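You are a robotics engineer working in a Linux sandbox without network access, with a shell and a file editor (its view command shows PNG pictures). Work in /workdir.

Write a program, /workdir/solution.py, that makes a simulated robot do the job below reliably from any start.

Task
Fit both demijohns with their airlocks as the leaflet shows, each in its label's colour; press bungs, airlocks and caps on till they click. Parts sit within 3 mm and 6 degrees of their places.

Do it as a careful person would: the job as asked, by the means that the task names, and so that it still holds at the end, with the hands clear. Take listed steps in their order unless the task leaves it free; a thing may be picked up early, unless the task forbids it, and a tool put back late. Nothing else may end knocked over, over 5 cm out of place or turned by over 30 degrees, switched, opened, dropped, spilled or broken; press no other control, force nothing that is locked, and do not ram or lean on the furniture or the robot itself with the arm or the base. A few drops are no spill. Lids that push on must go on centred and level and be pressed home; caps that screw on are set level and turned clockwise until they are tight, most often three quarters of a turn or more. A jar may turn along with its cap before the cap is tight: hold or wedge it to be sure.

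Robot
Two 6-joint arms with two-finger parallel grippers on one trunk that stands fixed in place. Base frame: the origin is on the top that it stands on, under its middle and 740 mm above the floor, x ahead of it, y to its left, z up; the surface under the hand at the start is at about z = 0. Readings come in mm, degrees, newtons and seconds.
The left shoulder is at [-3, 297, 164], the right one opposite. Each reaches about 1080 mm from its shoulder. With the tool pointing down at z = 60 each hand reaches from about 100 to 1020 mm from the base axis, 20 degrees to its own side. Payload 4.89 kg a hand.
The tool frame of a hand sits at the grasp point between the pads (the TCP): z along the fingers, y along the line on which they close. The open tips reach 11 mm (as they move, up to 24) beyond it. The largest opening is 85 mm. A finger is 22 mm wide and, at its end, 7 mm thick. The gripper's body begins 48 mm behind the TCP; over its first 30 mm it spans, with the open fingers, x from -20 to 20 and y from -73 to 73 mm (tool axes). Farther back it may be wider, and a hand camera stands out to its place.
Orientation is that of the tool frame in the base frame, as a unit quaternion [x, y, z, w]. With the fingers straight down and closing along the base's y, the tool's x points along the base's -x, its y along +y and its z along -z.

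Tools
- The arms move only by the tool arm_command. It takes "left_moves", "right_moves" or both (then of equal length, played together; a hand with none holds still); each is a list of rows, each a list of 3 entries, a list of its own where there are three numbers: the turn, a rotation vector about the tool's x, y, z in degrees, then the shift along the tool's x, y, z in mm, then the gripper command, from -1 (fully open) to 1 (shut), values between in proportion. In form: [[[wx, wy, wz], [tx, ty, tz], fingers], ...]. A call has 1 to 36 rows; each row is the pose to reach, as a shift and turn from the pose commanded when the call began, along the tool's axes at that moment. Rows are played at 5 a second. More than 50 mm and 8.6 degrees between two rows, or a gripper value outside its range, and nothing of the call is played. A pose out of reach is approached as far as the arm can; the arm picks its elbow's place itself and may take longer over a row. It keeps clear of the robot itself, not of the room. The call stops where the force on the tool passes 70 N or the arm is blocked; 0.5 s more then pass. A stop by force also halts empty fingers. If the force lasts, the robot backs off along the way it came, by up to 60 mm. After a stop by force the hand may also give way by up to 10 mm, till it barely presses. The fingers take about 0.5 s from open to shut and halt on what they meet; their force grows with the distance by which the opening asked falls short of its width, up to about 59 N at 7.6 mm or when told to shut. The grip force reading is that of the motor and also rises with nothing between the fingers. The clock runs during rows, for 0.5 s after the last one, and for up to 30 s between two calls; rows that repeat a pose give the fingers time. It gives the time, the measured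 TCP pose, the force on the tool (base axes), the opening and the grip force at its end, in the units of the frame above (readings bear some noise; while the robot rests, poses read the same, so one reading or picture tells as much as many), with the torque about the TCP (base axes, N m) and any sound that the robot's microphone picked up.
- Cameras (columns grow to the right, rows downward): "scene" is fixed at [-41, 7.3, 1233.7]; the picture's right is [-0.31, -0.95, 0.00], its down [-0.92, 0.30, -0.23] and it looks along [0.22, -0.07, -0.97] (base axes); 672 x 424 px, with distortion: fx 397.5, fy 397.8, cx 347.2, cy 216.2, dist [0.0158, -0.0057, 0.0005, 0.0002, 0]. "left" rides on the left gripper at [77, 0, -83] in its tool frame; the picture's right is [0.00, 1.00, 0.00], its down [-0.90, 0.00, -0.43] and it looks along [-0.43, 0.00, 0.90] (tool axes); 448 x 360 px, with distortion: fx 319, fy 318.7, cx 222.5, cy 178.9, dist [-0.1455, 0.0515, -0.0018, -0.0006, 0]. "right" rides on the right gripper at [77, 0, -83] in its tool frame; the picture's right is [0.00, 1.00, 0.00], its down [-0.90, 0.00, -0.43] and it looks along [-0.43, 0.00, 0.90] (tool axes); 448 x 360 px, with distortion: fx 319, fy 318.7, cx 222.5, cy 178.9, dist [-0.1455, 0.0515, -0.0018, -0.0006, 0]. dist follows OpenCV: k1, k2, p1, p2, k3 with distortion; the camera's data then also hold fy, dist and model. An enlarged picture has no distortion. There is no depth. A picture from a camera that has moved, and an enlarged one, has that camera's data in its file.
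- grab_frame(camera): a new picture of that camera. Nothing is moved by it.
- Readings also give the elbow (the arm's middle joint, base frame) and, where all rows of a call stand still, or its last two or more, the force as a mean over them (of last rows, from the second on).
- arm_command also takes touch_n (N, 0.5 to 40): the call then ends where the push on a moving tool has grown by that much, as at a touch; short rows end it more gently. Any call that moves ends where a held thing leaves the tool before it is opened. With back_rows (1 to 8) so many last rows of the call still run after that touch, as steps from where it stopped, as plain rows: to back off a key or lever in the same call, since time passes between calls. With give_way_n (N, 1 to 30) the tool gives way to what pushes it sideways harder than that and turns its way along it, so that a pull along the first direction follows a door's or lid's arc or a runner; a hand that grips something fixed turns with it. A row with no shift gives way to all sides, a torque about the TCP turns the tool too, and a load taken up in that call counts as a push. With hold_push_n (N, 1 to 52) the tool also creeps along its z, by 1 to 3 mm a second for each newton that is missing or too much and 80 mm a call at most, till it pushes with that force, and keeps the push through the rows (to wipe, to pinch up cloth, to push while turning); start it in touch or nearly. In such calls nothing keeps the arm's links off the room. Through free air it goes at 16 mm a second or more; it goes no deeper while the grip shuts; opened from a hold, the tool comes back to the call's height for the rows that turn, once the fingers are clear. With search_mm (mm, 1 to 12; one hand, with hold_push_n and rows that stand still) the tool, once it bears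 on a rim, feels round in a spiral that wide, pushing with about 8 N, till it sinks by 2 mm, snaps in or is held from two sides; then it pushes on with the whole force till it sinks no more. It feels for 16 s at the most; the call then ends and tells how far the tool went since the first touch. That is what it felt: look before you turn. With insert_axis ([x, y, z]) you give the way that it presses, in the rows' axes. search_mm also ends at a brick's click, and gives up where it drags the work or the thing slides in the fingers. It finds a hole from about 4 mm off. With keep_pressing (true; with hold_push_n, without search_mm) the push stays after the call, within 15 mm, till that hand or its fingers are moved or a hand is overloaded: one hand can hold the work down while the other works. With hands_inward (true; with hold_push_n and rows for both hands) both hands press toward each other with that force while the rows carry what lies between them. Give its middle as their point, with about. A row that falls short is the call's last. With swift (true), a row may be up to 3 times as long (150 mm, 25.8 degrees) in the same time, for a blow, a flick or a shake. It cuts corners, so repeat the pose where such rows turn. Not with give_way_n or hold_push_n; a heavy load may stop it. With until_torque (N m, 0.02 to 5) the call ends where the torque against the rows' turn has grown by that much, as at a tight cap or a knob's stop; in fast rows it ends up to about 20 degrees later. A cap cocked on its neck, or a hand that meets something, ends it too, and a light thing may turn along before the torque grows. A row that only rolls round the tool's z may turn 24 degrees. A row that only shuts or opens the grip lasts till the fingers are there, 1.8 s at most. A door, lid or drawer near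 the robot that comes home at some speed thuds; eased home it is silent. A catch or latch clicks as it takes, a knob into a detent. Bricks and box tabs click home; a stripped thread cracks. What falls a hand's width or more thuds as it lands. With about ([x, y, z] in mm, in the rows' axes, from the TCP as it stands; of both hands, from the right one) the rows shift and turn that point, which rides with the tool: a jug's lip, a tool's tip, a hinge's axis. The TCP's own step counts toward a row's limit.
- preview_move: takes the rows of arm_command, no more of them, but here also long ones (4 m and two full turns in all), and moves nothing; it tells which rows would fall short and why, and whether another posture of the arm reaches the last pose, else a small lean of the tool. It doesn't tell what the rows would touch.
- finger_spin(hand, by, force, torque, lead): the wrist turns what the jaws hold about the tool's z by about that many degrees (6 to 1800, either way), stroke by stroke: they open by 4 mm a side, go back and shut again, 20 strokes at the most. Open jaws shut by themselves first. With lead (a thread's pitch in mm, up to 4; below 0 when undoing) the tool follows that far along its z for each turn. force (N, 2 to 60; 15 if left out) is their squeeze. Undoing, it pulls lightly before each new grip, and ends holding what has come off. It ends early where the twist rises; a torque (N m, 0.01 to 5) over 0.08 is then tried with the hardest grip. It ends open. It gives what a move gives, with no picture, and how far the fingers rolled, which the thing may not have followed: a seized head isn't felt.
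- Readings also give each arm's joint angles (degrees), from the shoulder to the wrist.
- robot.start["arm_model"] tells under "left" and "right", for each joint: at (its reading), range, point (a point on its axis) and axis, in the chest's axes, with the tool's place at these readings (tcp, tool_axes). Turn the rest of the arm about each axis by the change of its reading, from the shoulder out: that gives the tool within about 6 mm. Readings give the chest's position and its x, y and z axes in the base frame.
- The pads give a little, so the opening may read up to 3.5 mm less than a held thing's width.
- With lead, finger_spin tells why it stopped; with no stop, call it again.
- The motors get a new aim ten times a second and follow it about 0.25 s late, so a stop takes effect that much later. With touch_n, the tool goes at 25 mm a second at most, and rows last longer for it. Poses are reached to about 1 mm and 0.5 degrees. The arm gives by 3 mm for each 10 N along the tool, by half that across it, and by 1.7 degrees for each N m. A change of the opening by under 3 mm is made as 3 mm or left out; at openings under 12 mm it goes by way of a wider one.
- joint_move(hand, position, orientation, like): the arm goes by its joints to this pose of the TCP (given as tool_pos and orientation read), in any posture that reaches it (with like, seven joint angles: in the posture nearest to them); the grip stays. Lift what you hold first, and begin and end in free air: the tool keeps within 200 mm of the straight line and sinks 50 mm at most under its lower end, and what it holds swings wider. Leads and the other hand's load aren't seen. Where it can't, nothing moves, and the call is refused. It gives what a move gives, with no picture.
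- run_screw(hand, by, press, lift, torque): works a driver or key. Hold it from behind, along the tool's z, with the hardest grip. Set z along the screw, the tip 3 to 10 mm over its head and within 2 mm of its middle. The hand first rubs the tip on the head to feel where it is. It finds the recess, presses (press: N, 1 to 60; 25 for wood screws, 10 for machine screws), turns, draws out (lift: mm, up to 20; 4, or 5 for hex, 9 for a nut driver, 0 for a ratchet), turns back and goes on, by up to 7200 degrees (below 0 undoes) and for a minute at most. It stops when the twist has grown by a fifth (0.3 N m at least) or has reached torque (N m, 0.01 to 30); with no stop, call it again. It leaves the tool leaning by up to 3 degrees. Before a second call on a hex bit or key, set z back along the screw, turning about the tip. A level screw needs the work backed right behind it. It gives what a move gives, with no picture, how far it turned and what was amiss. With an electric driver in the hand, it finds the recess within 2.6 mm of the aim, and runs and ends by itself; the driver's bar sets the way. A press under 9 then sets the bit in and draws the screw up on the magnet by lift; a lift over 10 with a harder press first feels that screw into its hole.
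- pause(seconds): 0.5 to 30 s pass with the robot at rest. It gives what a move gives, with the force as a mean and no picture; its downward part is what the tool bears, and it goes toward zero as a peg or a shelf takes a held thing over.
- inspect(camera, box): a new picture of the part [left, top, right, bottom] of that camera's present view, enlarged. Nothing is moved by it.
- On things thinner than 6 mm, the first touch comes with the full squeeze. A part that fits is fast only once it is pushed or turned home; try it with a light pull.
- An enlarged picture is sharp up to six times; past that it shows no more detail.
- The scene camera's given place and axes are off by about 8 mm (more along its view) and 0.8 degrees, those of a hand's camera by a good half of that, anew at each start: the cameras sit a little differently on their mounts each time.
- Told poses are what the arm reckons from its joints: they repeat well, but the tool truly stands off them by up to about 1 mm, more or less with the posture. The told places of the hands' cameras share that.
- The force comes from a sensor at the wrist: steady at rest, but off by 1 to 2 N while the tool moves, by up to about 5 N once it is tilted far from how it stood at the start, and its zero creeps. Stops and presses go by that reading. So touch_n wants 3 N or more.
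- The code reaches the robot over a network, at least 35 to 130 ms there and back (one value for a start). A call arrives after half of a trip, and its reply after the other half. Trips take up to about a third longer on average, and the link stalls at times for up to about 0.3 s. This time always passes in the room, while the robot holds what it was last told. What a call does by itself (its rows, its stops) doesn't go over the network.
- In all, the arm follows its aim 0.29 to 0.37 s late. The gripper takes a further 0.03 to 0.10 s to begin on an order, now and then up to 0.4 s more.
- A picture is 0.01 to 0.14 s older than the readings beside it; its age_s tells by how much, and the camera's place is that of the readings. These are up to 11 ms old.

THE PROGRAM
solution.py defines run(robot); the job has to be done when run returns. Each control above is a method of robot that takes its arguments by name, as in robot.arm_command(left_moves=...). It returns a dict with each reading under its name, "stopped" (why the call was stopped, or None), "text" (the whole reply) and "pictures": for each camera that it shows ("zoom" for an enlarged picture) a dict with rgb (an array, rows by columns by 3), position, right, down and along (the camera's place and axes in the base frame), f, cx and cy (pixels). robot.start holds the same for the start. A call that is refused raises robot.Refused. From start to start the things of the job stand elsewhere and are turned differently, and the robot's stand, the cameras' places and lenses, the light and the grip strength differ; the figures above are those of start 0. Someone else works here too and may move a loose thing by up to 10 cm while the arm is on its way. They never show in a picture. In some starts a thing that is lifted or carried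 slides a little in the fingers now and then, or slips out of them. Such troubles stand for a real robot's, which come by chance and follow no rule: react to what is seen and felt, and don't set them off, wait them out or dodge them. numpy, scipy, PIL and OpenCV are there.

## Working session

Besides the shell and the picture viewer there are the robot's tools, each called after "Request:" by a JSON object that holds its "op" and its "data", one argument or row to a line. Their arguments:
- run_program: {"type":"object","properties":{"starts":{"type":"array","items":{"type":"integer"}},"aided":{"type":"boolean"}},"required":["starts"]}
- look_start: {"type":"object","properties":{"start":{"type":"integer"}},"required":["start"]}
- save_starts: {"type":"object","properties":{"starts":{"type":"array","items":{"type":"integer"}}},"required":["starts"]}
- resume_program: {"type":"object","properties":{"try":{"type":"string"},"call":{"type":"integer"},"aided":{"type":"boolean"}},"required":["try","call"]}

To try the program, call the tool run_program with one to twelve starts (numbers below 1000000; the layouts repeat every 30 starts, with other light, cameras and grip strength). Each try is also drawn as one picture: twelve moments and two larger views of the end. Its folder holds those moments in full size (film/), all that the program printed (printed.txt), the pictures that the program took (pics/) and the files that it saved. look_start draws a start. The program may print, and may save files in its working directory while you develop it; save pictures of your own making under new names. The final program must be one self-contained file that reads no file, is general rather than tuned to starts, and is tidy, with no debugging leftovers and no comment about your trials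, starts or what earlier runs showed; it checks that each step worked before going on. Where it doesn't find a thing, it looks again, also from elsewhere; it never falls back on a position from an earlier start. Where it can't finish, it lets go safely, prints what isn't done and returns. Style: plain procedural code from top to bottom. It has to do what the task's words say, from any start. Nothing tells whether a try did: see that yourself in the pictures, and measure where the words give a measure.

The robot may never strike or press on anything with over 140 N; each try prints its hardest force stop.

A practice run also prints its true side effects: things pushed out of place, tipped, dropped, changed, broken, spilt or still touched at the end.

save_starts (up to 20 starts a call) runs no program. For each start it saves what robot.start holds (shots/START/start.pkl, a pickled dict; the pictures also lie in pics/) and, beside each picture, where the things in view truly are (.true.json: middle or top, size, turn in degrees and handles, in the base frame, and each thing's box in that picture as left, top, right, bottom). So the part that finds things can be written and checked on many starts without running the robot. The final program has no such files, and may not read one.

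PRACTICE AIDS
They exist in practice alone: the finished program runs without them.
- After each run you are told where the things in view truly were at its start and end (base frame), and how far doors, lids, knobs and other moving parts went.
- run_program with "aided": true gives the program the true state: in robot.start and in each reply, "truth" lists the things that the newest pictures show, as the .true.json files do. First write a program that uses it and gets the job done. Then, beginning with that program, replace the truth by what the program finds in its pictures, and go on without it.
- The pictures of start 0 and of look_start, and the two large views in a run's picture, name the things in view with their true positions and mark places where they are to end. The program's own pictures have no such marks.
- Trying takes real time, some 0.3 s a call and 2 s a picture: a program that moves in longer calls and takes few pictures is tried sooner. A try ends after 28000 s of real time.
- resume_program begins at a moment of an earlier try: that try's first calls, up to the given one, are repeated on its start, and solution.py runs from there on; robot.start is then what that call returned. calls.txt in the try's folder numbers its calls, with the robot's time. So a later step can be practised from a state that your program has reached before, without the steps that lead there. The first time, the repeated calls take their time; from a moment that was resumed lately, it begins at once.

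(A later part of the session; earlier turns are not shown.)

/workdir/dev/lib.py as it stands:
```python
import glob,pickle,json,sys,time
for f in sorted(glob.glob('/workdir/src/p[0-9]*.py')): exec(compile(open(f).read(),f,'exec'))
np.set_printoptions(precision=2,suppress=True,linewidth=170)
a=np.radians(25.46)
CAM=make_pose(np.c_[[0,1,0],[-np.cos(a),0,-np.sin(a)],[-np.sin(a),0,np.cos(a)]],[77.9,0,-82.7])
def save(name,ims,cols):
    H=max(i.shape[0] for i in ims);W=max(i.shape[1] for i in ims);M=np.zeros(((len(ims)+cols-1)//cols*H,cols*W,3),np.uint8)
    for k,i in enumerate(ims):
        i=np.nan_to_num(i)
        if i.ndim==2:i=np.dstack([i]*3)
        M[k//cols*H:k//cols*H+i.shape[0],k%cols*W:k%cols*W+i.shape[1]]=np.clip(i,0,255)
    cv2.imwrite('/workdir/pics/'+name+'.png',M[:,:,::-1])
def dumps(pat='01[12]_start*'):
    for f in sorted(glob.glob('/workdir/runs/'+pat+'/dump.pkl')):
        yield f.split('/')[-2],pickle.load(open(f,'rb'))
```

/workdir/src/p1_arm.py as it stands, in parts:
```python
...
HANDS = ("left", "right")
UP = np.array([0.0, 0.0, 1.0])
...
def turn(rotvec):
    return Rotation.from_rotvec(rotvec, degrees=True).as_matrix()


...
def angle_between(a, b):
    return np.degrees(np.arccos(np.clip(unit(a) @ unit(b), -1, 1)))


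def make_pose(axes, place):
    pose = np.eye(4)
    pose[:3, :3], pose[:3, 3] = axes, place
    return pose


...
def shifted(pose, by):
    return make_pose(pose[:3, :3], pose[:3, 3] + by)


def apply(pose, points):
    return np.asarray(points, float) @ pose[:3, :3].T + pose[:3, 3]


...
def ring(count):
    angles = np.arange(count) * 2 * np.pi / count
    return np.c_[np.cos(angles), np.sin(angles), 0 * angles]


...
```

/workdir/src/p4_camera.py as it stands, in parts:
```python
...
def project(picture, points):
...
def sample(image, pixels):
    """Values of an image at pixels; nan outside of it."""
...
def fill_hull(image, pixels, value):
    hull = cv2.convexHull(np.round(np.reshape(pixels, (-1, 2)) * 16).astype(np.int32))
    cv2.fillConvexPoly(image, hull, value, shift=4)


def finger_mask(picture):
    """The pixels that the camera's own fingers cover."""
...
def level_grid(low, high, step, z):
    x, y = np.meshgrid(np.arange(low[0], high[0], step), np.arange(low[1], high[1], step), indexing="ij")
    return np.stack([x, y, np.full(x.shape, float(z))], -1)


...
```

View /workdir/pics/a.png

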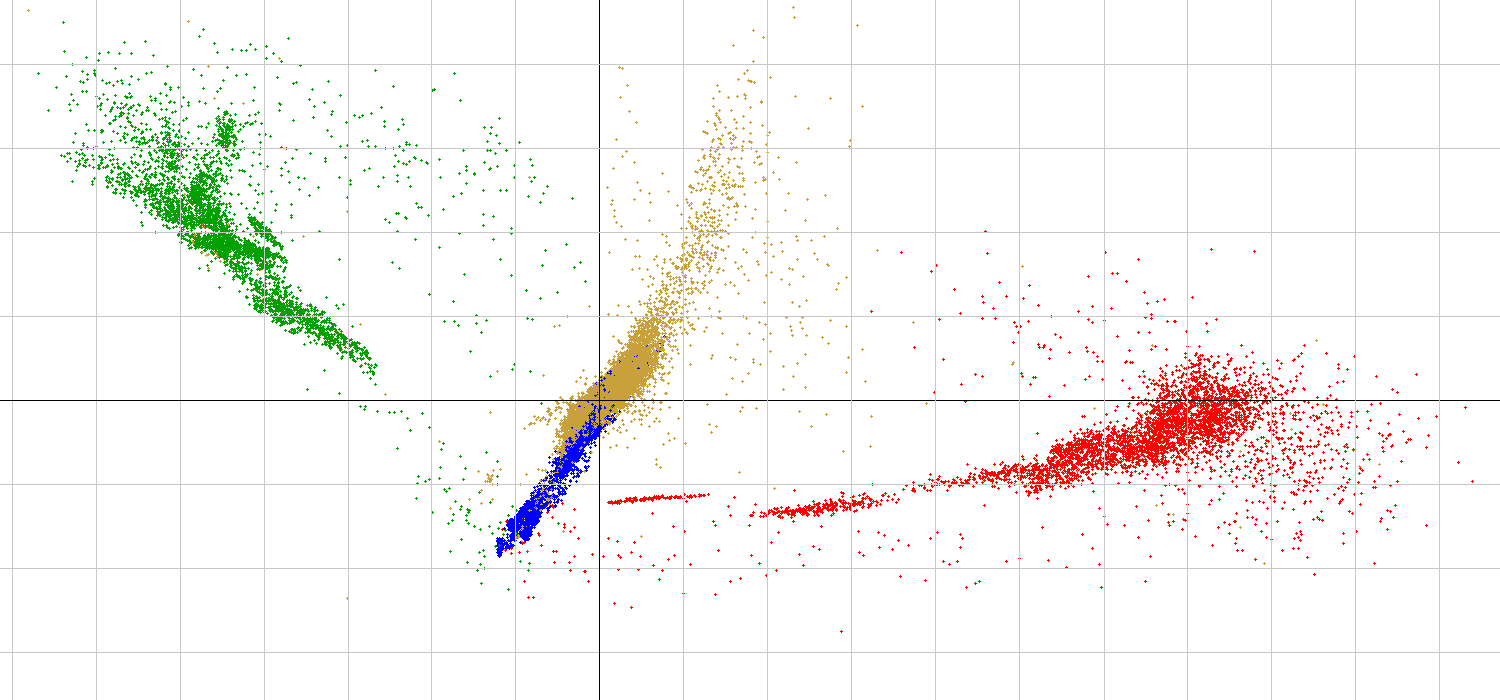

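```bash
cd /workdir; cat > src/p5_parts.py <<'E'


# ---------------------------------------------------------------- seeing the parts
# A part's z is its axis, pointing up once it is fitted. Its shape is a stack of (look, rings of (z, radius)).

COLOURS = ("red", "green")
SHAPES = {
    "bung": [("hole", [(-15.1, 5)]), ("solid", [(-15, 10.5), (-9, 12), (1, 12)]),
             ("solid", [(1, 21), (14, 21), (15, 20)]), ("hole", [(15.1, 5)])],
    "airlock": [("solid", [(-39, 3.8), (-35, 4.8), (-17, 4.8)]), ("solid", [(-17, 11), (-9, 11)]),
                ("clear", [(-9, 18), (-8, 18)]), ("solid", [(-8, 18.2), (1, 18.2)]), ("clear", [(1, 18), (39, 18)])],
    "cup": [("clear", [(-18, 10.5), (17, 10.5), (18, 9.7)])],
    "cap": [("solid", [(-6, 21), (5, 21), (6, 20)])],
}
REST_TILTS = {"bung": (0, 90, 123, 180), "airlock": (0, 90, 127, 180), "cup": (0, 90), "cap": (0, 90)}
RIM = ring(28)


def colour_ratios(rgb):
    logs = np.log(cv2.GaussianBlur(rgb.astype(np.float32), (0, 0), 0.7) + 8)
    return np.dstack([logs[..., 0] - logs[..., 1], logs[..., 1] - logs[..., 2], logs[..., 1]])


def tints(picture):
    """How red, green and white each pixel is, from 0 to 1, against the bench's wood."""
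    if "tints" not in picture:
        warm, yellow, light = np.moveaxis(colour_ratios(picture["rgb"]) - picture["wood"], -1, 0)
        red = np.minimum((warm - 1.1 * yellow - 0.36) / 0.2, (warm + 0.03) / 0.1)
        green = np.minimum((0.62 * yellow - warm - 0.34) / 0.2, (-warm - 0.22) / 0.2)
        white = np.min([(-0.55 * warm - 0.83 * yellow - 0.14) / 0.32, (light + 1.0) / 0.5, -red, -green], 0)
        picture["tints"] = {name: np.clip(value + 0.5, 0, 1).astype(np.float32)
                            for name, value in (("red", red), ("green", green), ("white", white))}
        picture["open"] = (~finger_mask(picture)).astype(np.float32)
    return picture["tints"]


def outline_points(kind, pose):
    rings = [entry for _, piece in SHAPES[kind] for entry in piece]
    return apply(pose, np.vstack([RIM * radius + z * UP for z, radius in rings]))


def draw_part(picture, kind, pose):
    """The part as this camera would see it: its coloured and its clear pixels."""
    coloured, clear = np.zeros((2,) + picture["rgb"].shape[:2], np.uint8)
    eye = (picture["pose"][:3, 3] - pose[:3, 3]) @ pose[:3, 2]
    for look, rings in sorted(SHAPES[kind], key=lambda piece: -max(piece[1][0][0] - eye, eye - piece[1][-1][0])):
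        pixels = project(picture, apply(pose, [RIM * radius + z * UP for z, radius in rings]))
        if look == "clear":
            piece = np.zeros_like(clear)
            fill_hull(piece, pixels, 255)
            coloured, clear = coloured & ~(piece & 128), clear | piece
        else:
            fill_hull(coloured, pixels, 255 * (look == "solid"))
            fill_hull(clear, pixels, 0)
    return coloured, clear


def shrink(image, by):
    return cv2.resize(image, None, fx=1 / by, fy=1 / by, interpolation=cv2.INTER_AREA).astype(np.float32)


def layers(picture, kind, colour):
    """What a drawn part is compared with: (which drawn layer, its tint in the picture, its weight)."""
    seen = tints(picture)
    if kind == "cup":
        return [(1, seen["white"], 1.0)]
    return [(0, seen[colour], 1.0)] + [(1, seen["white"], 0.4)] * (kind == "airlock")


def match(pictures, kind, colour, pose):
    """The area in mm2 that the part explains in each picture, less the area that it contradicts; and its own area."""
    gains, areas = [], []
    for picture in pictures:
        drawn = draw_part(picture, kind, pose)
        scale = (np.linalg.norm(pose[:3, 3] - picture["pose"][:3, 3]) / picture["focal"][0]) ** 2
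        shown = [(drawn[k] / np.float32(255), tint, weight * scale * picture["open"])
                 for k, tint, weight in layers(picture, kind, colour)]
        gains.append(sum((value * (2 * tint - value) * weight).sum() for value, tint, weight in shown))
        areas.append(sum((value * value * weight).sum() for value, _, weight in shown))
    return np.array(gains), np.array(areas)


def best_shift(pictures, kind, colour, pose, shifts, penalty):
    """Of the given shifts of a pose, the one that fits the pictures best: (score, shifted pose)."""
    total = -penalty
    for picture in pictures:
        drawn = draw_part(picture, kind, pose)
        anchor = project(picture, pose[:3, 3])
        scale = (5 * np.linalg.norm(pose[:3, 3] - picture["pose"][:3, 3]) / picture["focal"][0]) ** 2
        at = (project(picture, pose[:3, 3] + shifts) - anchor) / 5
        for k, tint, weight in layers(picture, kind, colour):
            stamp = shrink(drawn[k], 5) / 255
            left, top, width, height = cv2.boundingRect((stamp > 0).astype(np.uint8))
            if width:
                evidence = np.pad(shrink((2 * tint - 1) * picture["open"], 5), 30, constant_values=-0.3)
                fit = cv2.matchTemplate(evidence, stamp[top:top + height, left:left + width], cv2.TM_CCORR)
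                total = total + weight * scale * np.nan_to_num(sample(fit, at + [left + 30, top + 30]), nan=-999)
    best = np.argmax(total)
    return total[best], shifted(pose, shifts[best])


def refine(pictures, kind, colour, pose, slides, pivots, stiffness=0.02):
    """The pose, slid along and pivoted about the given directions till its outline fits the pictures."""
    slides, pivots = np.reshape(slides, (-1, 3)), np.reshape(pivots, (-1, 3))
    x = np.zeros(len(slides) + len(pivots))

    def moved(x):
        return make_pose(turn(2.5 * x[len(slides):] @ pivots) @ pose[:3, :3], pose[:3, 3] + x[:len(slides)] @ slides)

    for coarse, step in ((10, 1.0), (4, 0.4)):
        targets = [[(k, shrink(tint, coarse), coarse / 4 * np.sqrt(weight) * shrink(picture["open"], coarse))
                    for k, tint, weight in layers(picture, kind, colour)] for picture in pictures]

        def misfit(x):
            drawn = [draw_part(picture, kind, moved(x)) for picture in pictures]
            return np.concatenate([((shrink(own[k], coarse) / 255 - tint) * weight).ravel()
                                   for own, target in zip(drawn, targets) for k, tint, weight in target]
                                  + [np.sqrt(stiffness) * x])

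        errors = misfit(x)
        for _ in range(12):
            slopes = np.array([misfit(x + d) - misfit(x - d) for d in step * np.eye(len(x))]) / (2 * step)
            change = np.clip(-np.linalg.solve(slopes @ slopes.T, slopes @ errors), -4, 4)
            trials = [(x + share * change, misfit(x + share * change)) for share in (0.5, 1, 2.5)]
            new_x, new_errors = min(trials, key=lambda trial: trial[1] @ trial[1])
            if new_errors @ new_errors > errors @ errors - 0.02:
                break
            x, errors = new_x, new_errors
    return moved(x)


def resting(kind, place, tilt, heading, level=0.0):
    """The pose of a part that rests on a level, its axis tilted from upright toward a heading."""
    pose = make_pose(turn([0, 0, heading]) @ turn([0, tilt, 0]), [place[0], place[1], 0])
    return shifted(pose, (level - outline_points(kind, pose)[:, 2].min()) * UP)
E
cat > dev/v5.py <<'E'
exec(open('/workdir/dev/lib.py').read())
def addwood(d):
    wood={h:np.median(np.vstack([colour_ratios(p['rgb'])[:200].reshape(-1,3) for p in d['survey'] if p['hand']==h]),0) for h in HANDS}
    for k in ('survey','zoom','neck'):
        for p in d[k]: p['wood']=wood[p['hand']]
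def overlay(p,kind,pose):
    im=p['rgb'].copy()
    for m,c in zip(draw_part(p,kind,pose),((0,255,255),(255,0,255))):
        cv2.drawContours(im,cv2.findContours((m>60).astype(np.uint8),cv2.RETR_LIST,cv2.CHAIN_APPROX_NONE)[0],-1,c,1)
    return im
if __name__=='__main__':
  ims=[];errs=[]
  for n,d in dumps():
    addwood(d)
    for p in d['zoom']:
        t=p['truth'];kind=t['name'].split()[-1];colour=t['name'].split()[0];c=np.array(t['centre'])
        t0=time.time();shifts=level_grid([-30,-30],[30,30],1.5,0).reshape(-1,3)
        res={}
        for k in ([kind] if kind=='cup' else ['bung','airlock','cap']):
            H=[best_shift([p],k,colour,resting(k,c+[5,5,0],tilt,h),shifts,0) for tilt in REST_TILTS[k] for h in (range(0,360,20) if tilt%180 else [0])]
            s,pose=max(H,key=lambda h:h[0]);pose=refine([p],k,colour,pose,np.eye(3)[:2],UP);res[k]=(match([p],k,colour,pose),pose)
        k=max(res,key=lambda k:res[k][0][0].sum());pose=res[k][1]
        free=refine([p],k,colour,pose,np.eye(3),pose[:3,:2].T)
        e=pose[:3,3]-c;errs.append(e)
        if k!=kind or np.abs(e).max()>1.6 or abs(angle_between(pose[:3,2],UP)-t['tilt'])>3 or res[k][0][0]/res[k][0][1]<0.5:
            print(n,t['name'],k,e,t['tilt'],angle_between(pose[:3,2],UP).round(),'free',free[:3,3]-c,angle_between(free[:3,2],UP).round(),{k:(int(v[0][0][0]),int(v[0][1][0])) for k,v in res.items()},round(time.time()-t0,2))
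            ims+=[overlay(p,k,pose)[30:330,74:374]]
  print(np.std(errs,0),np.median(np.abs(errs),0));save('a',ims[:30],6)
E
python3 dev/v5.py
```

```text
011_start1 bubble cup cup [-1.89  0.66  0.  ] 0 0.0 free [-7.13 -3.47 -2.57] 24.0 {'cup': (165, 638)} 0.06
011_start1 bubble cup cup [0.45 1.95 0.  ] 0 0.0 free [ 3.58  5.86 -3.85] 17.0 {'cup': (244, 644)} 0.05
011_start1 green airlock airlock [-0.99  0.29  0.  ] 0 0.0 free [  3.92   6.89 -25.03] 20.0 {'bung': (-771, 1026), 'airlock': (-319, 1079), 'cap': (-363, 552)} 0.25
011_start1 green airlock cap cap [-1.8   1.13  0.  ] 0 0.0 free [-4.84  4.13 -8.38] 7.0 {'bung': (980, 1339), 'airlock': (427, 1158), 'cap': (1201, 1458)} 0.18
011_start15 bubble cup cup [-3.89  3.69  0.  ] 0 0.0 free [-6.67  6.   -3.46] 24.0 {'cup': (175, 649)} 0.04
011_start15 green airlock airlock [-1.  -4.9 -4.8] 59 90.0 free [-2.89  2.94 -8.92] 60.0 {'bung': (42, 1039), 'airlock': (519, 1445), 'cap': (113, 626)} 0.24
011_start2 green bung bung [-0.31 -0.08 -0.9 ] 5 0.0 free [ 0.42 -1.13 -2.37] 6.0 {'bung': (1452, 1499), 'airlock': (591, 1147), 'cap': (1372, 1461)} 0.16
012_start30 green airlock cap cap [-0.1   1.84  0.  ] 0 0.0 free [-0.04  3.97 -4.7 ] 1.0 {'bung': (1101, 1343), 'airlock': (526, 1164), 'cap': (1329, 1459)} 0.15
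012_start33 bubble cup cup [-0.51 -0.09  0.  ] 0 0.0 free [-5.48 -4.25 -3.07] 21.0 {'cup': (230, 634)} 0.08
012_start33 bubble cup cup [-0.28 -0.46  0.  ] 0 0.0 free [-0.6  -6.84 -2.78] 23.0 {'cup': (211, 638)} 0.05
012_start33 red airlock airlock [ 0.04  2.82 -2.8 ] 95 90.0 free [ -1.24   8.05 -11.02] 105.0 {'bung': (229, 1021), 'airlock': (692, 1349), 'cap': (251, 569)} 0.23
012_start33 red airlock cap cap [-1.08  0.85  0.  ] 0 0.0 free [-2.09  1.85 -3.16] 0.0 {'bung': (422, 1338), 'airlock': (208, 1124), 'cap': (584, 1456)} 0.16
012_start33 green airlock cap cap [-1.83 -0.36  0.  ] 0 0.0 free [-4.43 -2.67 -6.89] 10.0 {'bung': (923, 1299), 'airlock': (420, 1161), 'cap': (1210, 1457)} 0.18
012_start34 bubble cup cup [-1.03 -0.36  0.  ] 0 0.0 free [-5.43 -3.79 -4.49] 15.0 {'cup': (290, 638)} 0.07
012_start34 red bung cap [ 7.88  1.06 -9.  ] 0 0.0 free [0.52 1.23 6.91] 3.0 {'bung': (1434, 1501), 'airlock': (644, 1148), 'cap': (1451, 1462)} 0.17
012_start35 bubble cup cup [-1.55  2.01  0.  ] 0 0.0 free [-7.06  2.58 -0.7 ] 24.0 {'cup': (200, 637)} 0.06
012_start35 bubble cup cup [-0.96  2.06  0.  ] 0 0.0 free [-6.09  2.62  0.81] 24.0 {'cup': (219, 642)} 0.05
012_start35 red bung cap [ 0.46 -7.06 -9.  ] 0 0.0 free [0.23 0.5  6.97] 6.0 {'bung': (1441, 1498), 'airlock': (682, 1159), 'cap': (1444, 1462)} 0.17
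012_start35 green bung bung [0.2  2.11 0.1 ] 0 0.0 free [ 0.38 -0.64 -4.33] 5.0 {'bung': (1399, 1498), 'airlock': (586, 1161), 'cap': (1384, 1461)} 0.17
012_start35 green airlock cap cap [0.5 2.  0. ] 0 0.0 free [ 2.1   3.44 -4.23] 3.0 {'bung': (1085, 1342), 'airlock': (530, 1153), 'cap': (1309, 1457)} 0.15
012_start36 bubble cup cup [-1.4  -0.49  0.  ] 0 0.0 free [-6.28 -4.62 -2.55] 24.0 {'cup': (173, 637)} 0.05
012_start36 bubble cup cup [-2.07  2.11  0.  ] 0 0.0 free [-7.33  6.83 -2.59] 25.0 {'cup': (193, 644)} 0.05
012_start36 red airlock airlock [1.82 0.89 0.2 ] 90 90.0 free [ 1.75  2.45 -3.26] 90.0 {'bung': (350, 1133), 'airlock': (1074, 1419), 'cap': (351, 750)} 0.22
012_start36 green airlock cap cap [ 2.57 -1.16  0.  ] 0 0.0 free [ 3.93 -2.79 -3.44] 14.0 {'bung': (1008, 1341), 'airlock': (437, 1156), 'cap': (1228, 1459)} 0.22
012_start37 bubble cup cup [-0.18 -0.42  0.  ] 0 0.0 free [ 3.1  -4.2  -1.66] 20.0 {'cup': (218, 638)} 0.05
012_start37 red bung cap [ 4.83 -4.15 -9.  ] 0 0.0 free [-0.1   0.74  6.85] 6.0 {'bung': (1431, 1496), 'airlock': (633, 1150), 'cap': (1443, 1461)} 0.17
012_start37 red airlock airlock [ 0.88  2.47 -2.8 ] 95 90.0 free [-0.46  2.67 -2.17] 100.0 {'bung': (381, 1141), 'airlock': (1114, 1348), 'cap': (410, 856)} 0.2
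012_start38 bubble cup cup [-1.08  0.08  0.  ] 0 0.0 free [-5.41 -3.81 -0.46] 24.0 {'cup': (244, 639)} 0.06
012_start38 bubble cup cup [ 0.22 -0.58  0.  ] 0 0.0 free [ 0.18 -5.78  0.44] 24.0 {'cup': (227, 639)} 0.05
012_start38 red bung bung [1.68 0.41 0.1 ] 0 0.0 free [-0.15  0.53 -2.3 ] 7.0 {'bung': (1455, 1500), 'airlock': (592, 1148), 'cap': (1374, 1462)} 0.18
012_start39 bubble cup cup [-5.05 -1.92  0.  ] 0 0.0 free [-6.43 -3.35 -1.92] 24.0 {'cup': (233, 647)} 0.05
012_start39 bubble cup cup [-3.19  2.25  0.  ] 0 0.0 free [-7.83  5.95 -2.54] 22.0 {'cup': (244, 644)} 0.06
012_start40 bubble cup cup [-0.73  0.09  0.  ] 0 0.0 free [-4.75 -3.18  0.64] 23.0 {'cup': (238, 639)} 0.05
012_start40 bubble cup cup [-0.62  1.09  0.  ] 0 0.0 free [-5.73  5.3  -2.72] 23.0 {'cup': (198, 641)} 0.05
012_start40 green airlock cap cap [ 2.1  -0.01  0.  ] 0 0.0 free [ 3.74 -1.58 -4.54] 4.0 {'bung': (1070, 1340), 'airlock': (476, 1156), 'cap': (1294, 1461)} 0.15
012_start41 bubble cup cup [-2.   -0.07  0.  ] 0 0.0 free [-6.69 -3.76 -1.67] 22.0 {'cup': (222, 639)} 0.05
012_start41 bubble cup cup [-0.21  1.8   0.  ] 0 0.0 free [-0.76  4.01 -1.62] 8.0 {'cup': (400, 641)} 0.04
012_start42 bubble cup cup [-1.94 -0.74  0.  ] 0 0.0 free [-6.78 -5.28 -4.48] 23.0 {'cup': (178, 641)} 0.05
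012_start42 bubble cup cup [-1.34  0.15  0.  ] 0 0.0 free [-6.22 -4.63 -2.12] 24.0 {'cup': (169, 641)} 0.05
012_start42 green bung bung [ 0.82 -0.04 -0.9 ] 4 0.0 free [ 1.28 -1.38 -2.72] 5.0 {'bung': (1447, 1497), 'airlock': (662, 1148), 'cap': (1388, 1461)} 0.17
012_start42 green airlock cap cap [ 1.93 -0.4   0.  ] 0 0.0 free [ 4.18 -2.59 -7.27] 4.0 {'bung': (1074, 1340), 'airlock': (484, 1158), 'cap': (1303, 1460)} 0.15
012_start52 bubble cup cup [-0.36  0.23  0.  ] 0 0.0 free [-7.66  0.94 -2.97] 24.0 {'cup': (170, 639)} 0.05
012_start52 bubble cup cup [-0.33  3.6   0.  ] 0 0.0 free [-0.67  9.   -0.87] 25.0 {'cup': (181, 647)} 0.05
012_start52 green airlock airlock [-0.28  0.84  0.  ] 0 0.0 free [  7.17   7.   -28.66] 18.0 {'bung': (-816, 1020), 'airlock': (-255, 1078), 'cap': (-419, 553)} 0.25
[1.4  1.31 1.52] [0.61 0.63 0.  ]
```

View /workdir/pics/a.png

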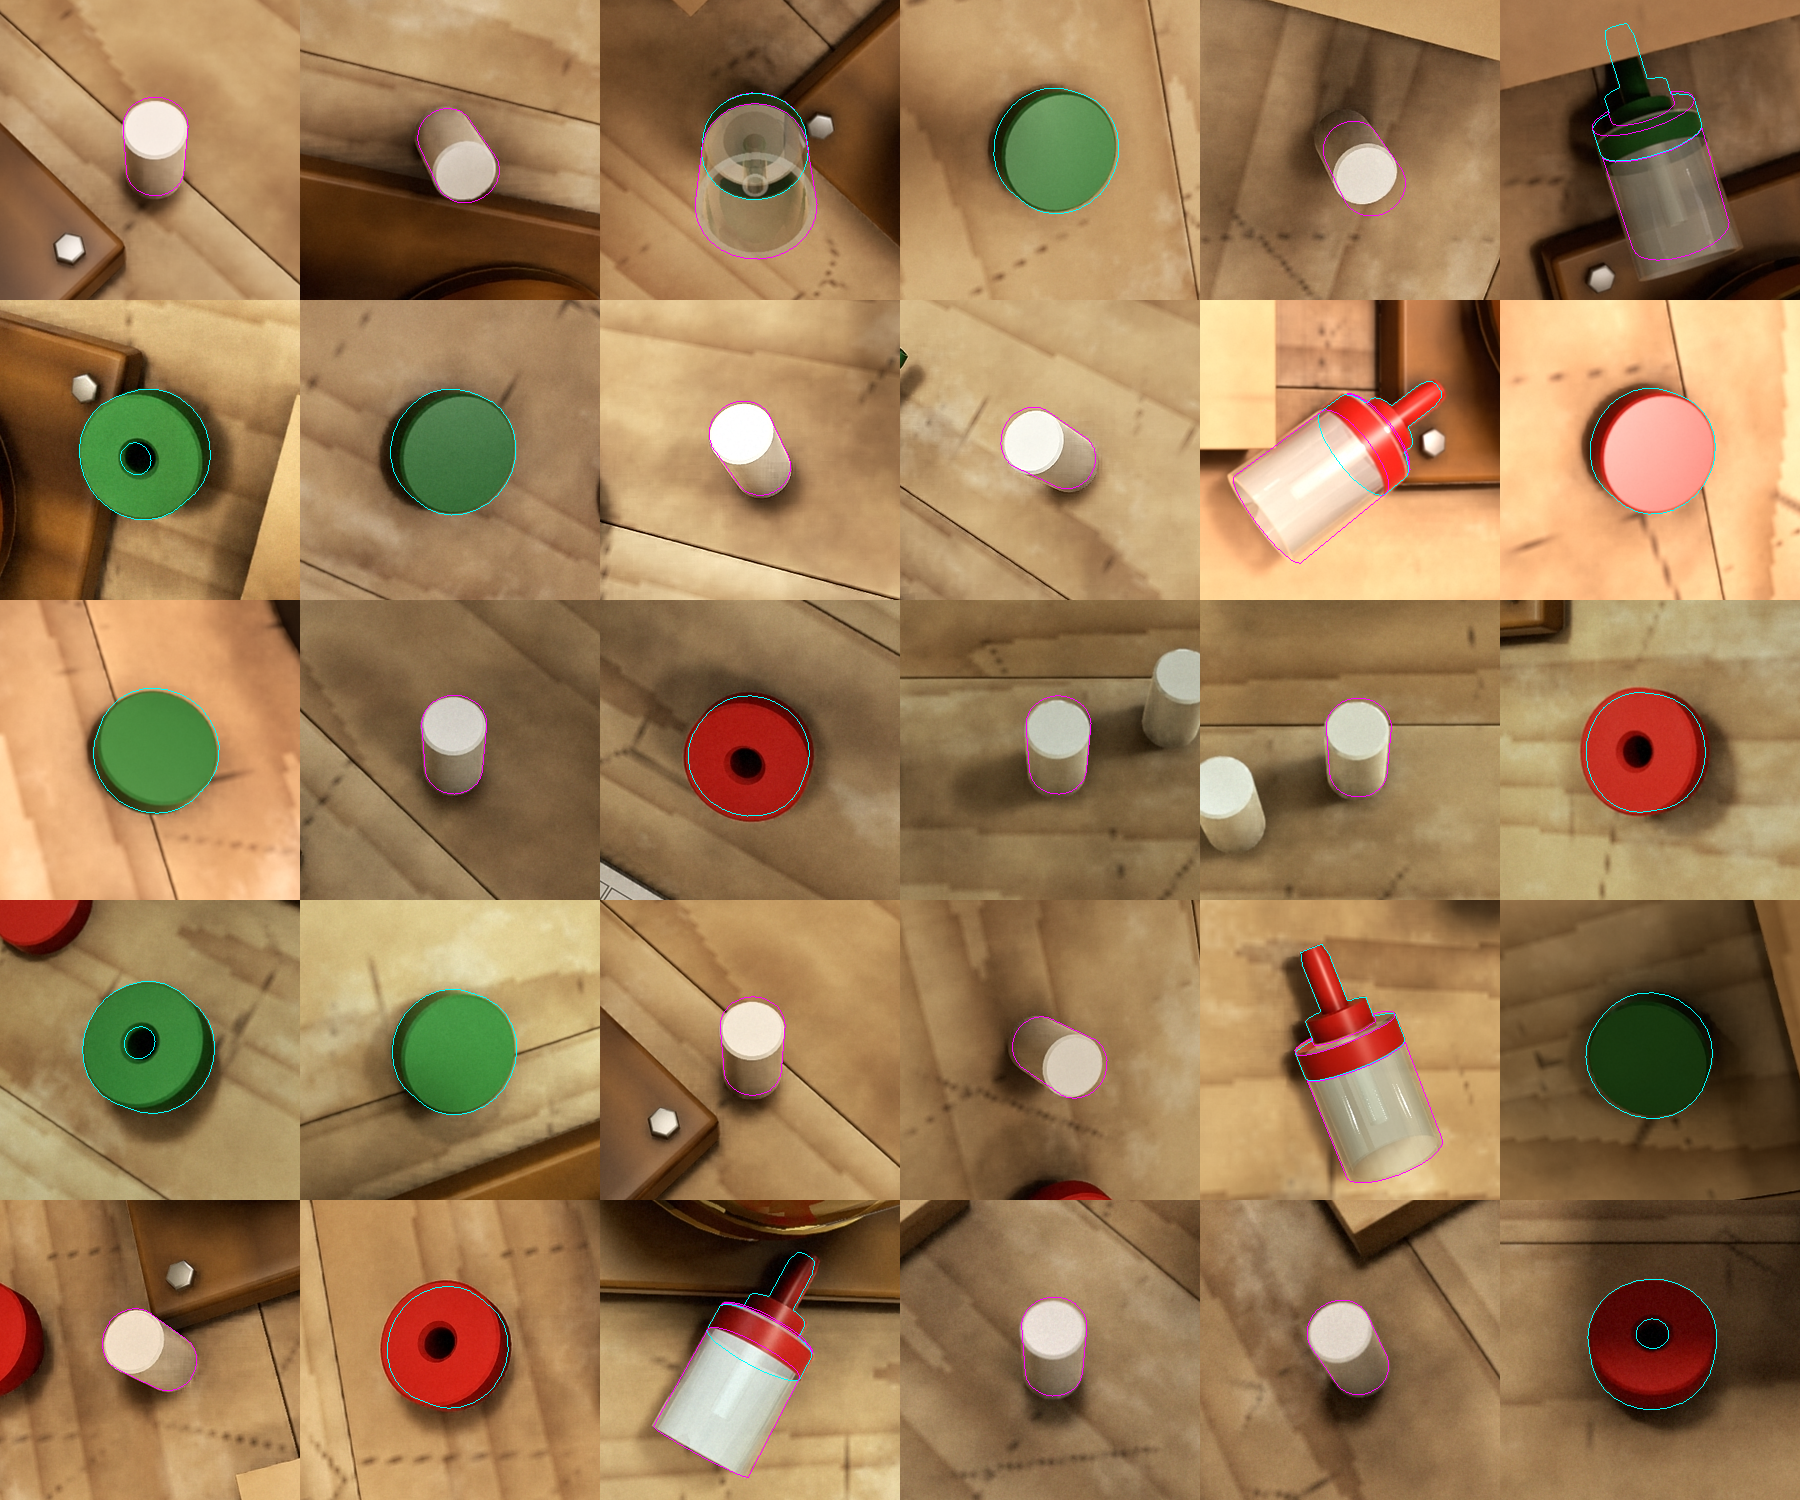

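```bash
cd /workdir; python3 - <<'E'
s=open('src/p5_parts.py').read()
s=s.replace('''    "cup": [("clear", [(-18, 10.5), (17, 10.5), (18, 9.7)])],''','''    "cup": [("clear", [(-18, 10.5), (17, 10.5)]), ("white", [(17, 10.5), (18, 9.7)])],''')
s=s.replace('''        red = np.minimum((warm - 1.1 * yellow - 0.36) / 0.2, (warm + 0.03) / 0.1)
        green = np.minimum((0.62 * yellow - warm - 0.34) / 0.2, (-warm - 0.22) / 0.2)
''','''        excess = np.exp(light) * (np.exp(warm) - 1)
        red = np.minimum((warm - 1.1 * yellow - 0.36) / 0.2, (excess - 0.07 * (light < 0)) / 0.06)
        green = np.minimum((0.62 * yellow - warm - 0.34) / 0.2, (-warm - 0.16) / 0.1)
''')
s=s.replace('''            coloured, clear = coloured & ~(piece & 128), clear | piece
''','''            coloured &= ~(piece & 192)
            fill_hull(clear, pixels, int(215 - 105 * abs(pose[2, 2])))
''').replace("fill_hull(clear, pixels, 0)",'fill_hull(clear, pixels, 255 * (look == "white"))')
s=s.replace('''fit = cv2.matchTemplate(evidence, stamp[top:top + height, left:left + width], cv2.TM_CCORR)''','''stamp = stamp[top:top + height, left:left + width]
                fit = cv2.matchTemplate(evidence, stamp, cv2.TM_CCORR) + (stamp * (1 - stamp)).sum()''')
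s=s.replace('''evidence = np.pad(shrink((2 * tint - 1) * picture["open"], 5), 30, constant_values=-0.3)''','''evidence = np.pad(shrink(2 * tint * picture["open"] - 1, 5), 30, constant_values=-1)''')
open('src/p5_parts.py','w').write(s)
E
python3 dev/v5.py
```

```text
011_start1 green airlock airlock [-0.92  0.3   0.  ] 0 0.0 free [-1.06  0.21  0.49] 1.0 {'bung': (-760, 1024), 'airlock': (153, 315), 'cap': (-357, 554)} 0.17
011_start15 green airlock airlock [-0.78 -5.23 -4.8 ] 59 90.0 free [-2.41  3.09 -7.28] 58.0 {'bung': (44, 1040), 'airlock': (542, 1243), 'cap': (111, 626)} 0.21
011_start2 green bung bung [-0.36 -0.04 -0.9 ] 5 0.0 free [ 0.14 -0.87 -1.05] 7.0 {'bung': (1461, 1498), 'airlock': (728, 744), 'cap': (1371, 1460)} 0.2
012_start30 green airlock cap cap [-0.02  1.64  0.  ] 0 0.0 free [ 0.02  3.41 -3.69] 1.0 {'bung': (1121, 1341), 'airlock': (661, 745), 'cap': (1351, 1458)} 0.15
012_start33 red airlock airlock [ 0.4   2.23 -2.8 ] 95 90.0 free [-0.48  4.79 -7.04] 98.0 {'bung': (230, 1022), 'airlock': (784, 1076), 'cap': (249, 560)} 0.24
012_start33 red airlock cap cap [-1.08  0.85  0.  ] 0 0.0 free [-2.09  1.85 -3.16] 0.0 {'bung': (422, 1338), 'airlock': (380, 748), 'cap': (584, 1456)} 0.17
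012_start35 bubble cup cup [-0.09  1.88  0.  ] 0 0.0 free [-2.82  2.71 -2.19] 7.0 {'cup': (346, 410)} 0.07
012_start35 bubble cup cup [0.21 1.8  0.  ] 0 0.0 free [-0.75  4.02 -0.39] 10.0 {'cup': (353, 410)} 0.05
012_start35 green bung bung [0.18 2.15 0.1 ] 0 0.0 free [ 0.47 -0.09 -3.75] 3.0 {'bung': (1411, 1498), 'airlock': (728, 741), 'cap': (1384, 1461)} 0.18
012_start35 green airlock cap cap [0.51 1.77 0.  ] 0 0.0 free [ 2.02  3.28 -4.31] 1.0 {'bung': (1105, 1340), 'airlock': (662, 748), 'cap': (1331, 1458)} 0.18
012_start36 red airlock airlock [1.75 0.82 0.2 ] 90 90.0 free [ 2.    1.54 -0.95] 89.0 {'bung': (348, 1134), 'airlock': (1101, 1221), 'cap': (350, 767)} 0.21
012_start36 green airlock cap cap [ 2.5 -0.9  0. ] 0 0.0 free [ 4.16 -2.84 -3.72] 12.0 {'bung': (1030, 1340), 'airlock': (596, 750), 'cap': (1250, 1460)} 0.33
012_start37 red airlock airlock [ 1.65  2.39 -2.8 ] 95 90.0 free [ 1.06  2.29 -2.26] 93.0 {'bung': (261, 1077), 'airlock': (1107, 1105), 'cap': (272, 783)} 0.19
012_start38 red bung bung [1.79 0.43 0.1 ] 0 0.0 free [ 0.46  0.42 -1.5 ] 4.0 {'bung': (1445, 1500), 'airlock': (678, 745), 'cap': (1310, 1462)} 0.18
012_start39 bubble cup cup [-0.37  1.8   0.  ] 0 0.0 free [-3.28  1.39 -0.1 ] 10.0 {'cup': (360, 410)} 0.05
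012_start39 bubble cup cup [-1.88  1.39  0.  ] 0 0.0 free [-3.37  1.55  0.01] 6.0 {'cup': (372, 409)} 0.06
012_start40 green airlock cap cap [2.06 0.08 0.  ] 0 0.0 free [ 3.56 -1.46 -4.32] 2.0 {'bung': (1094, 1340), 'airlock': (629, 749), 'cap': (1323, 1457)} 0.16
012_start42 green bung bung [ 0.86 -0.05 -0.9 ] 4 0.0 free [ 1.33 -0.9  -1.9 ] 5.0 {'bung': (1454, 1501), 'airlock': (736, 746), 'cap': (1388, 1462)} 0.2
012_start42 green airlock cap cap [ 1.91 -0.15  0.  ] 0 0.0 free [ 3.48 -1.79 -4.56] 1.0 {'bung': (1104, 1341), 'airlock': (637, 747), 'cap': (1335, 1458)} 0.21
[0.81 0.84 0.59] [0.51 0.64 0.  ]
```

```bash
cd /workdir; cat > src/p6_bench.py <<'E'


# ---------------------------------------------------------------- seeing the bench

BENCH_LOW, BENCH_HIGH = np.array([-70.0, -670.0]), np.array([780.0, 690.0])
NECK_TOP, NECK_SPACING, BOARD_HALF = 198.0, 170.0, (72, 170, 8)
BLOCKS = [{"half": (68, 32, 10), "holes": 36, "bore": 28}, {"half": (72, 40, 14), "holes": 38, "bore": 11}]
SHEET_FOOT, SHEET_TOP, EASEL_BACK, SHEET_HALF = np.array([0, -96.0, 0]), np.array([0, 40.0, 265]), 96.0, 210.0


def disc(diameter):
    return cv2.getStructuringElement(cv2.MORPH_ELLIPSE, (int(diameter) | 1,) * 2)


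def level_map(pictures, images, z, step, feature):
    """A feature of the pictures, laid onto the level z and averaged over those that show each spot."""
    grid = level_grid(BENCH_LOW, BENCH_HIGH, step, z)
    total, count = np.zeros((2,) + grid.shape[:2], np.float32)
    for picture, image in zip(pictures, images):
        pixels = project(picture, grid)
        shown = sample(finger_mask(picture), pixels) == 0
        total += shown * feature(np.nan_to_num(sample(image, pixels)))
        count += shown
    return total / (count + 0.3)


def best_layout(marks, step, headings, combine):
    """The pose on the bench at which marks (map, x, y) together score highest, and that score."""
    best = (-np.inf, None)
    for heading in headings:
        axes = turn([0, 0, heading])
        moved = [cv2.warpAffine(values, np.c_[np.eye(2), -(axes @ [x, y, 0])[1::-1] / step], values.shape[::-1])
                 for values, x, y in marks]
        scores = combine(moved, axis=0)
        cell = np.unravel_index(np.argmax(scores), scores.shape)
        if scores[cell] > best[0]:
            best = (scores[cell], make_pose(axes, [*(BENCH_LOW + step * np.array(cell)), 0]))
    return best


def find_board(pictures):
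    """The board that holds the demijohns, by its four bright bolts on dark wood."""
    def bolt(flat):
        around = cv2.medianBlur(flat, 5) if False else cv2.morphologyEx(flat, cv2.MORPH_OPEN, disc(9))
        return cv2.GaussianBlur(np.clip(flat[..., 0] - around[..., 0], 0, 1.2), (0, 0), 1.2) * (around[..., 1] > 0)

    images = [np.dstack([np.log(p["rgb"][..., 2] + 8.0), colour_ratios(p["rgb"])[..., 1] + 0.3 - p["wood"][1]])
              for p in pictures]
    bolts = np.sqrt(level_map(pictures, images, 20, 2, bolt))
    marks = [(bolts, x, y) for x in (-60, 60) for y in (-158, 158)]
    return best_layout(marks, 2, np.arange(-90, 90, 1.0), np.mean)


def find_block(pictures, block):
    """A loose block, by its two dark holes in pale wood."""
    def hole(flat):
        around = cv2.morphologyEx(flat[..., 0], cv2.MORPH_CLOSE, disc(block["bore"] / 2 + 5))
        coloured = cv2.dilate(flat[..., 1], disc(block["bore"] / 2 + 5)) > 0.6
        depth = np.clip(around - flat[..., 0], 0, 1.2) * (around > -0.6) * ~coloured
        spot = cv2.GaussianBlur(depth, (0, 0), block["bore"] / 8)
        return np.maximum(spot - 2 * cv2.blur(depth, (block["bore"] + 7,) * 2) * (block["bore"] < 20), 0)

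    images = [np.dstack([colour_ratios(p["rgb"])[..., 2] - p["wood"][2], np.max(list(tints(p).values()), 0)])
              for p in pictures]
    holes = level_map(pictures, images, 2 * block["half"][2], 2, hole)
    return best_layout([(holes, x * block["holes"], 0) for x in (-1, 1)], 2, np.arange(0, 180, 3.0), np.min)


def find_easel(pictures):
    """The leaflet's easel, by its leaning white sheet."""
    images = [cv2.morphologyEx(tints(p)["white"], cv2.MORPH_CLOSE, disc(25)) for p in pictures]
    marks = []
    for share in (0.03, 0.25, 0.5, 0.75, 0.97):
        _, y, z = SHEET_FOOT + share * (SHEET_TOP - SHEET_FOOT)
        paper = level_map(pictures, images, z, 6, lambda flat: 2 * flat - 1)
        marks += [(paper, x, y) for x in np.linspace(-0.97, 0.97, 11) * SHEET_HALF]
    return best_layout(marks, 6, np.arange(-180, 180, 2.0), np.mean)
E
cat > dev/v6.py <<'E'
__name__='x';exec(open('/workdir/dev/v5.py').read())
def hd(p): return np.degrees(np.arctan2(p[1,0],p[0,0]))
for n,d in dumps():
    addwood(d);T={t['name']:t for t in d['truth']};P=d['survey'];t0=time.time()
    s,p=find_board(P);print(n,'board %.2f'%s,p[:2,3]-T['bung block']['centre'][:2]-[10,-260],hd(p),end=' | ')
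    for b,nm in zip(BLOCKS,('bung block','airlock block')):
        s,p=find_block(P,b);print('%.2f'%s,p[:2,3]-T[nm]['centre'][:2],round(hd(p)),end=' | ')
    s,p=find_easel(P);t=T['airlock leaflet'];print('easel %.2f'%s,p[:2,3]-t['centre'][:2],round(hd(p)-t['yaw']),round(time.time()-t0,1))
E
python3 dev/v6.py
```

```text
011_start1 board 0.81 [-2.  0.] 0.0 | 0.91 [-2.  0.] 0 | 0.69 [0. 0.] 0 | easel 0.73 [-43.   3.] 186 3.3
011_start15 board 0.76 [0. 4.] 0.0 | 1.00 [2. 0.] 0 | 0.64 [2. 1.] 177 | easel 0.74 [-47.   3.] 171 3.2
011_start2 board 0.77 [0. 4.] 0.0 | 0.89 [-2. -2.] 0 | 0.74 [0. 0.] 0 | easel 0.70 [-64.  -2.] 193 3.4
012_start30 board 0.89 [-2.  2.] 0.0 | 0.94 [-2.  0.] 177 | 0.66 [0. 0.] 0 | easel 0.68 [-54.  10.] 190 3.4
012_start33 board 0.86 [0. 0.] 0.0 | 0.80 [-2.  2.] 0 | 0.57 [0. 0.] 0 | easel 0.65 [-41. -33.] 191 3.2
012_start34 board 0.89 [-2.  0.] 0.0 | 1.00 [0. 0.] 0 | 0.70 [0. 0.] 0 | easel 0.74 [-38.   8.] 179 3.4
012_start35 board 0.72 [-4.  4.] 0.0 | 0.92 [0. 2.] 3 | 0.71 [0. 2.] 0 | easel 0.72 [-87. -29.] 193 3.6
012_start36 board 0.74 [-2. -2.] 0.0 | 0.81 [0. 0.] 0 | 0.72 [0. 0.] 0 | easel 0.77 [-54. -10.] 177 3.5
012_start37 board 0.88 [-2.  0.] 0.0 | 0.99 [0. 0.] 0 | 0.72 [0. 0.] 0 | easel 0.69 [-72. -12.] 186 3.1
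012_start38 board 0.82 [-2. -2.] 0.0 | 0.90 [0. 0.] 0 | 0.65 [0. 0.] 0 | easel 0.74 [ 0. -2.] 178 2.9
012_start39 board 0.77 [-4.  2.] 0.0 | 0.93 [0. 2.] 0 | 0.68 [0. 2.] 0 | easel 0.71 [-43. -16.] 191 3.0
012_start40 board 0.76 [-4.  0.] 0.0 | 0.74 [-6. -2.] 0 | 0.72 [0. 0.] 0 | easel 0.70 [-23.  -3.] 184 2.9
012_start41 board 0.78 [2. 0.] 0.0 | 0.97 [-2. -2.] 0 | 0.70 [0. 0.] 0 | easel 0.69 [4. 8.] 174 3.0
012_start42 board 0.89 [ 0. -2.] 0.0 | 0.93 [2. 0.] 0 | 0.63 [0. 0.] 0 | easel 0.66 [3. 0.] 1 2.9
012_start52 board 0.84 [0. 0.] 0.0 | 0.94 [0. 0.] 0 | 0.65 [0. 0.] 0 | easel 0.68 [-39. -20.] 190 3.0
```

```bash
cd /workdir; sed -i 's/np.arange(-180, 180, 2.0), np.mean/np.arange(-170, -10, 2.0), np.mean/; s/cv2.medianBlur(flat, 5) if False else //' src/p6_bench.py; cat >> dev/v6.py <<'E'
    if n in('011_start2','012_start35'):
        ims=[]
        for q in P:
            im=q['rgb'].copy()
            for pose,c in ((p,(255,0,0)),(make_pose(turn([0,0,t['yaw']]),t['centre'][:2]+[0]),(0,0,255))):
                C=[SHEET_FOOT+[-210,0,0],SHEET_FOOT+[210,0,0],SHEET_TOP+[210,0,0],SHEET_TOP+[-210,0,0]]
                L=np.vstack([np.linspace(a,b,20) for a,b in zip(C,C[1:]+C[:1])])
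                cv2.polylines(im,[project(q,apply(pose,L)).astype(np.int32)],True,c)
            ims.append(im)
        IM=globals().get('IM',[])+[ims[k] for k in (0,1,2,3,4,7)]
save('a',IM,4)
E
python3 dev/v6.py | sed 's/board.*easel//'
```

```text
011_start1  0.62 [5. 3.] -2 2.3
011_start15  0.58 [7. 3.] -1 2.3
011_start2  0.59 [ 8. -2.] -1 2.3
012_start30  0.56 [ 6. -2.] -2 2.4
012_start33  0.48 [7. 3.] -1 2.3
012_start34  0.68 [22.  8.] -7 2.1
012_start35  0.45 [3. 1.] -1 2.1
012_start36  0.51 [0. 2.] 1 2.0
012_start37  0.51 [ 6. -6.] -2 2.1
012_start38  0.71 [ 0. -2.] 0 2.1
012_start39  0.54 [5. 2.] -1 2.1
012_start40  0.62 [7. 3.] 0 2.2
012_start41  0.64 [ 4. -4.] -2 2.1
012_start42  0.66 [3. 0.] 1 2.0
012_start52  0.54 [ 9. -2.] -2 2.1
```

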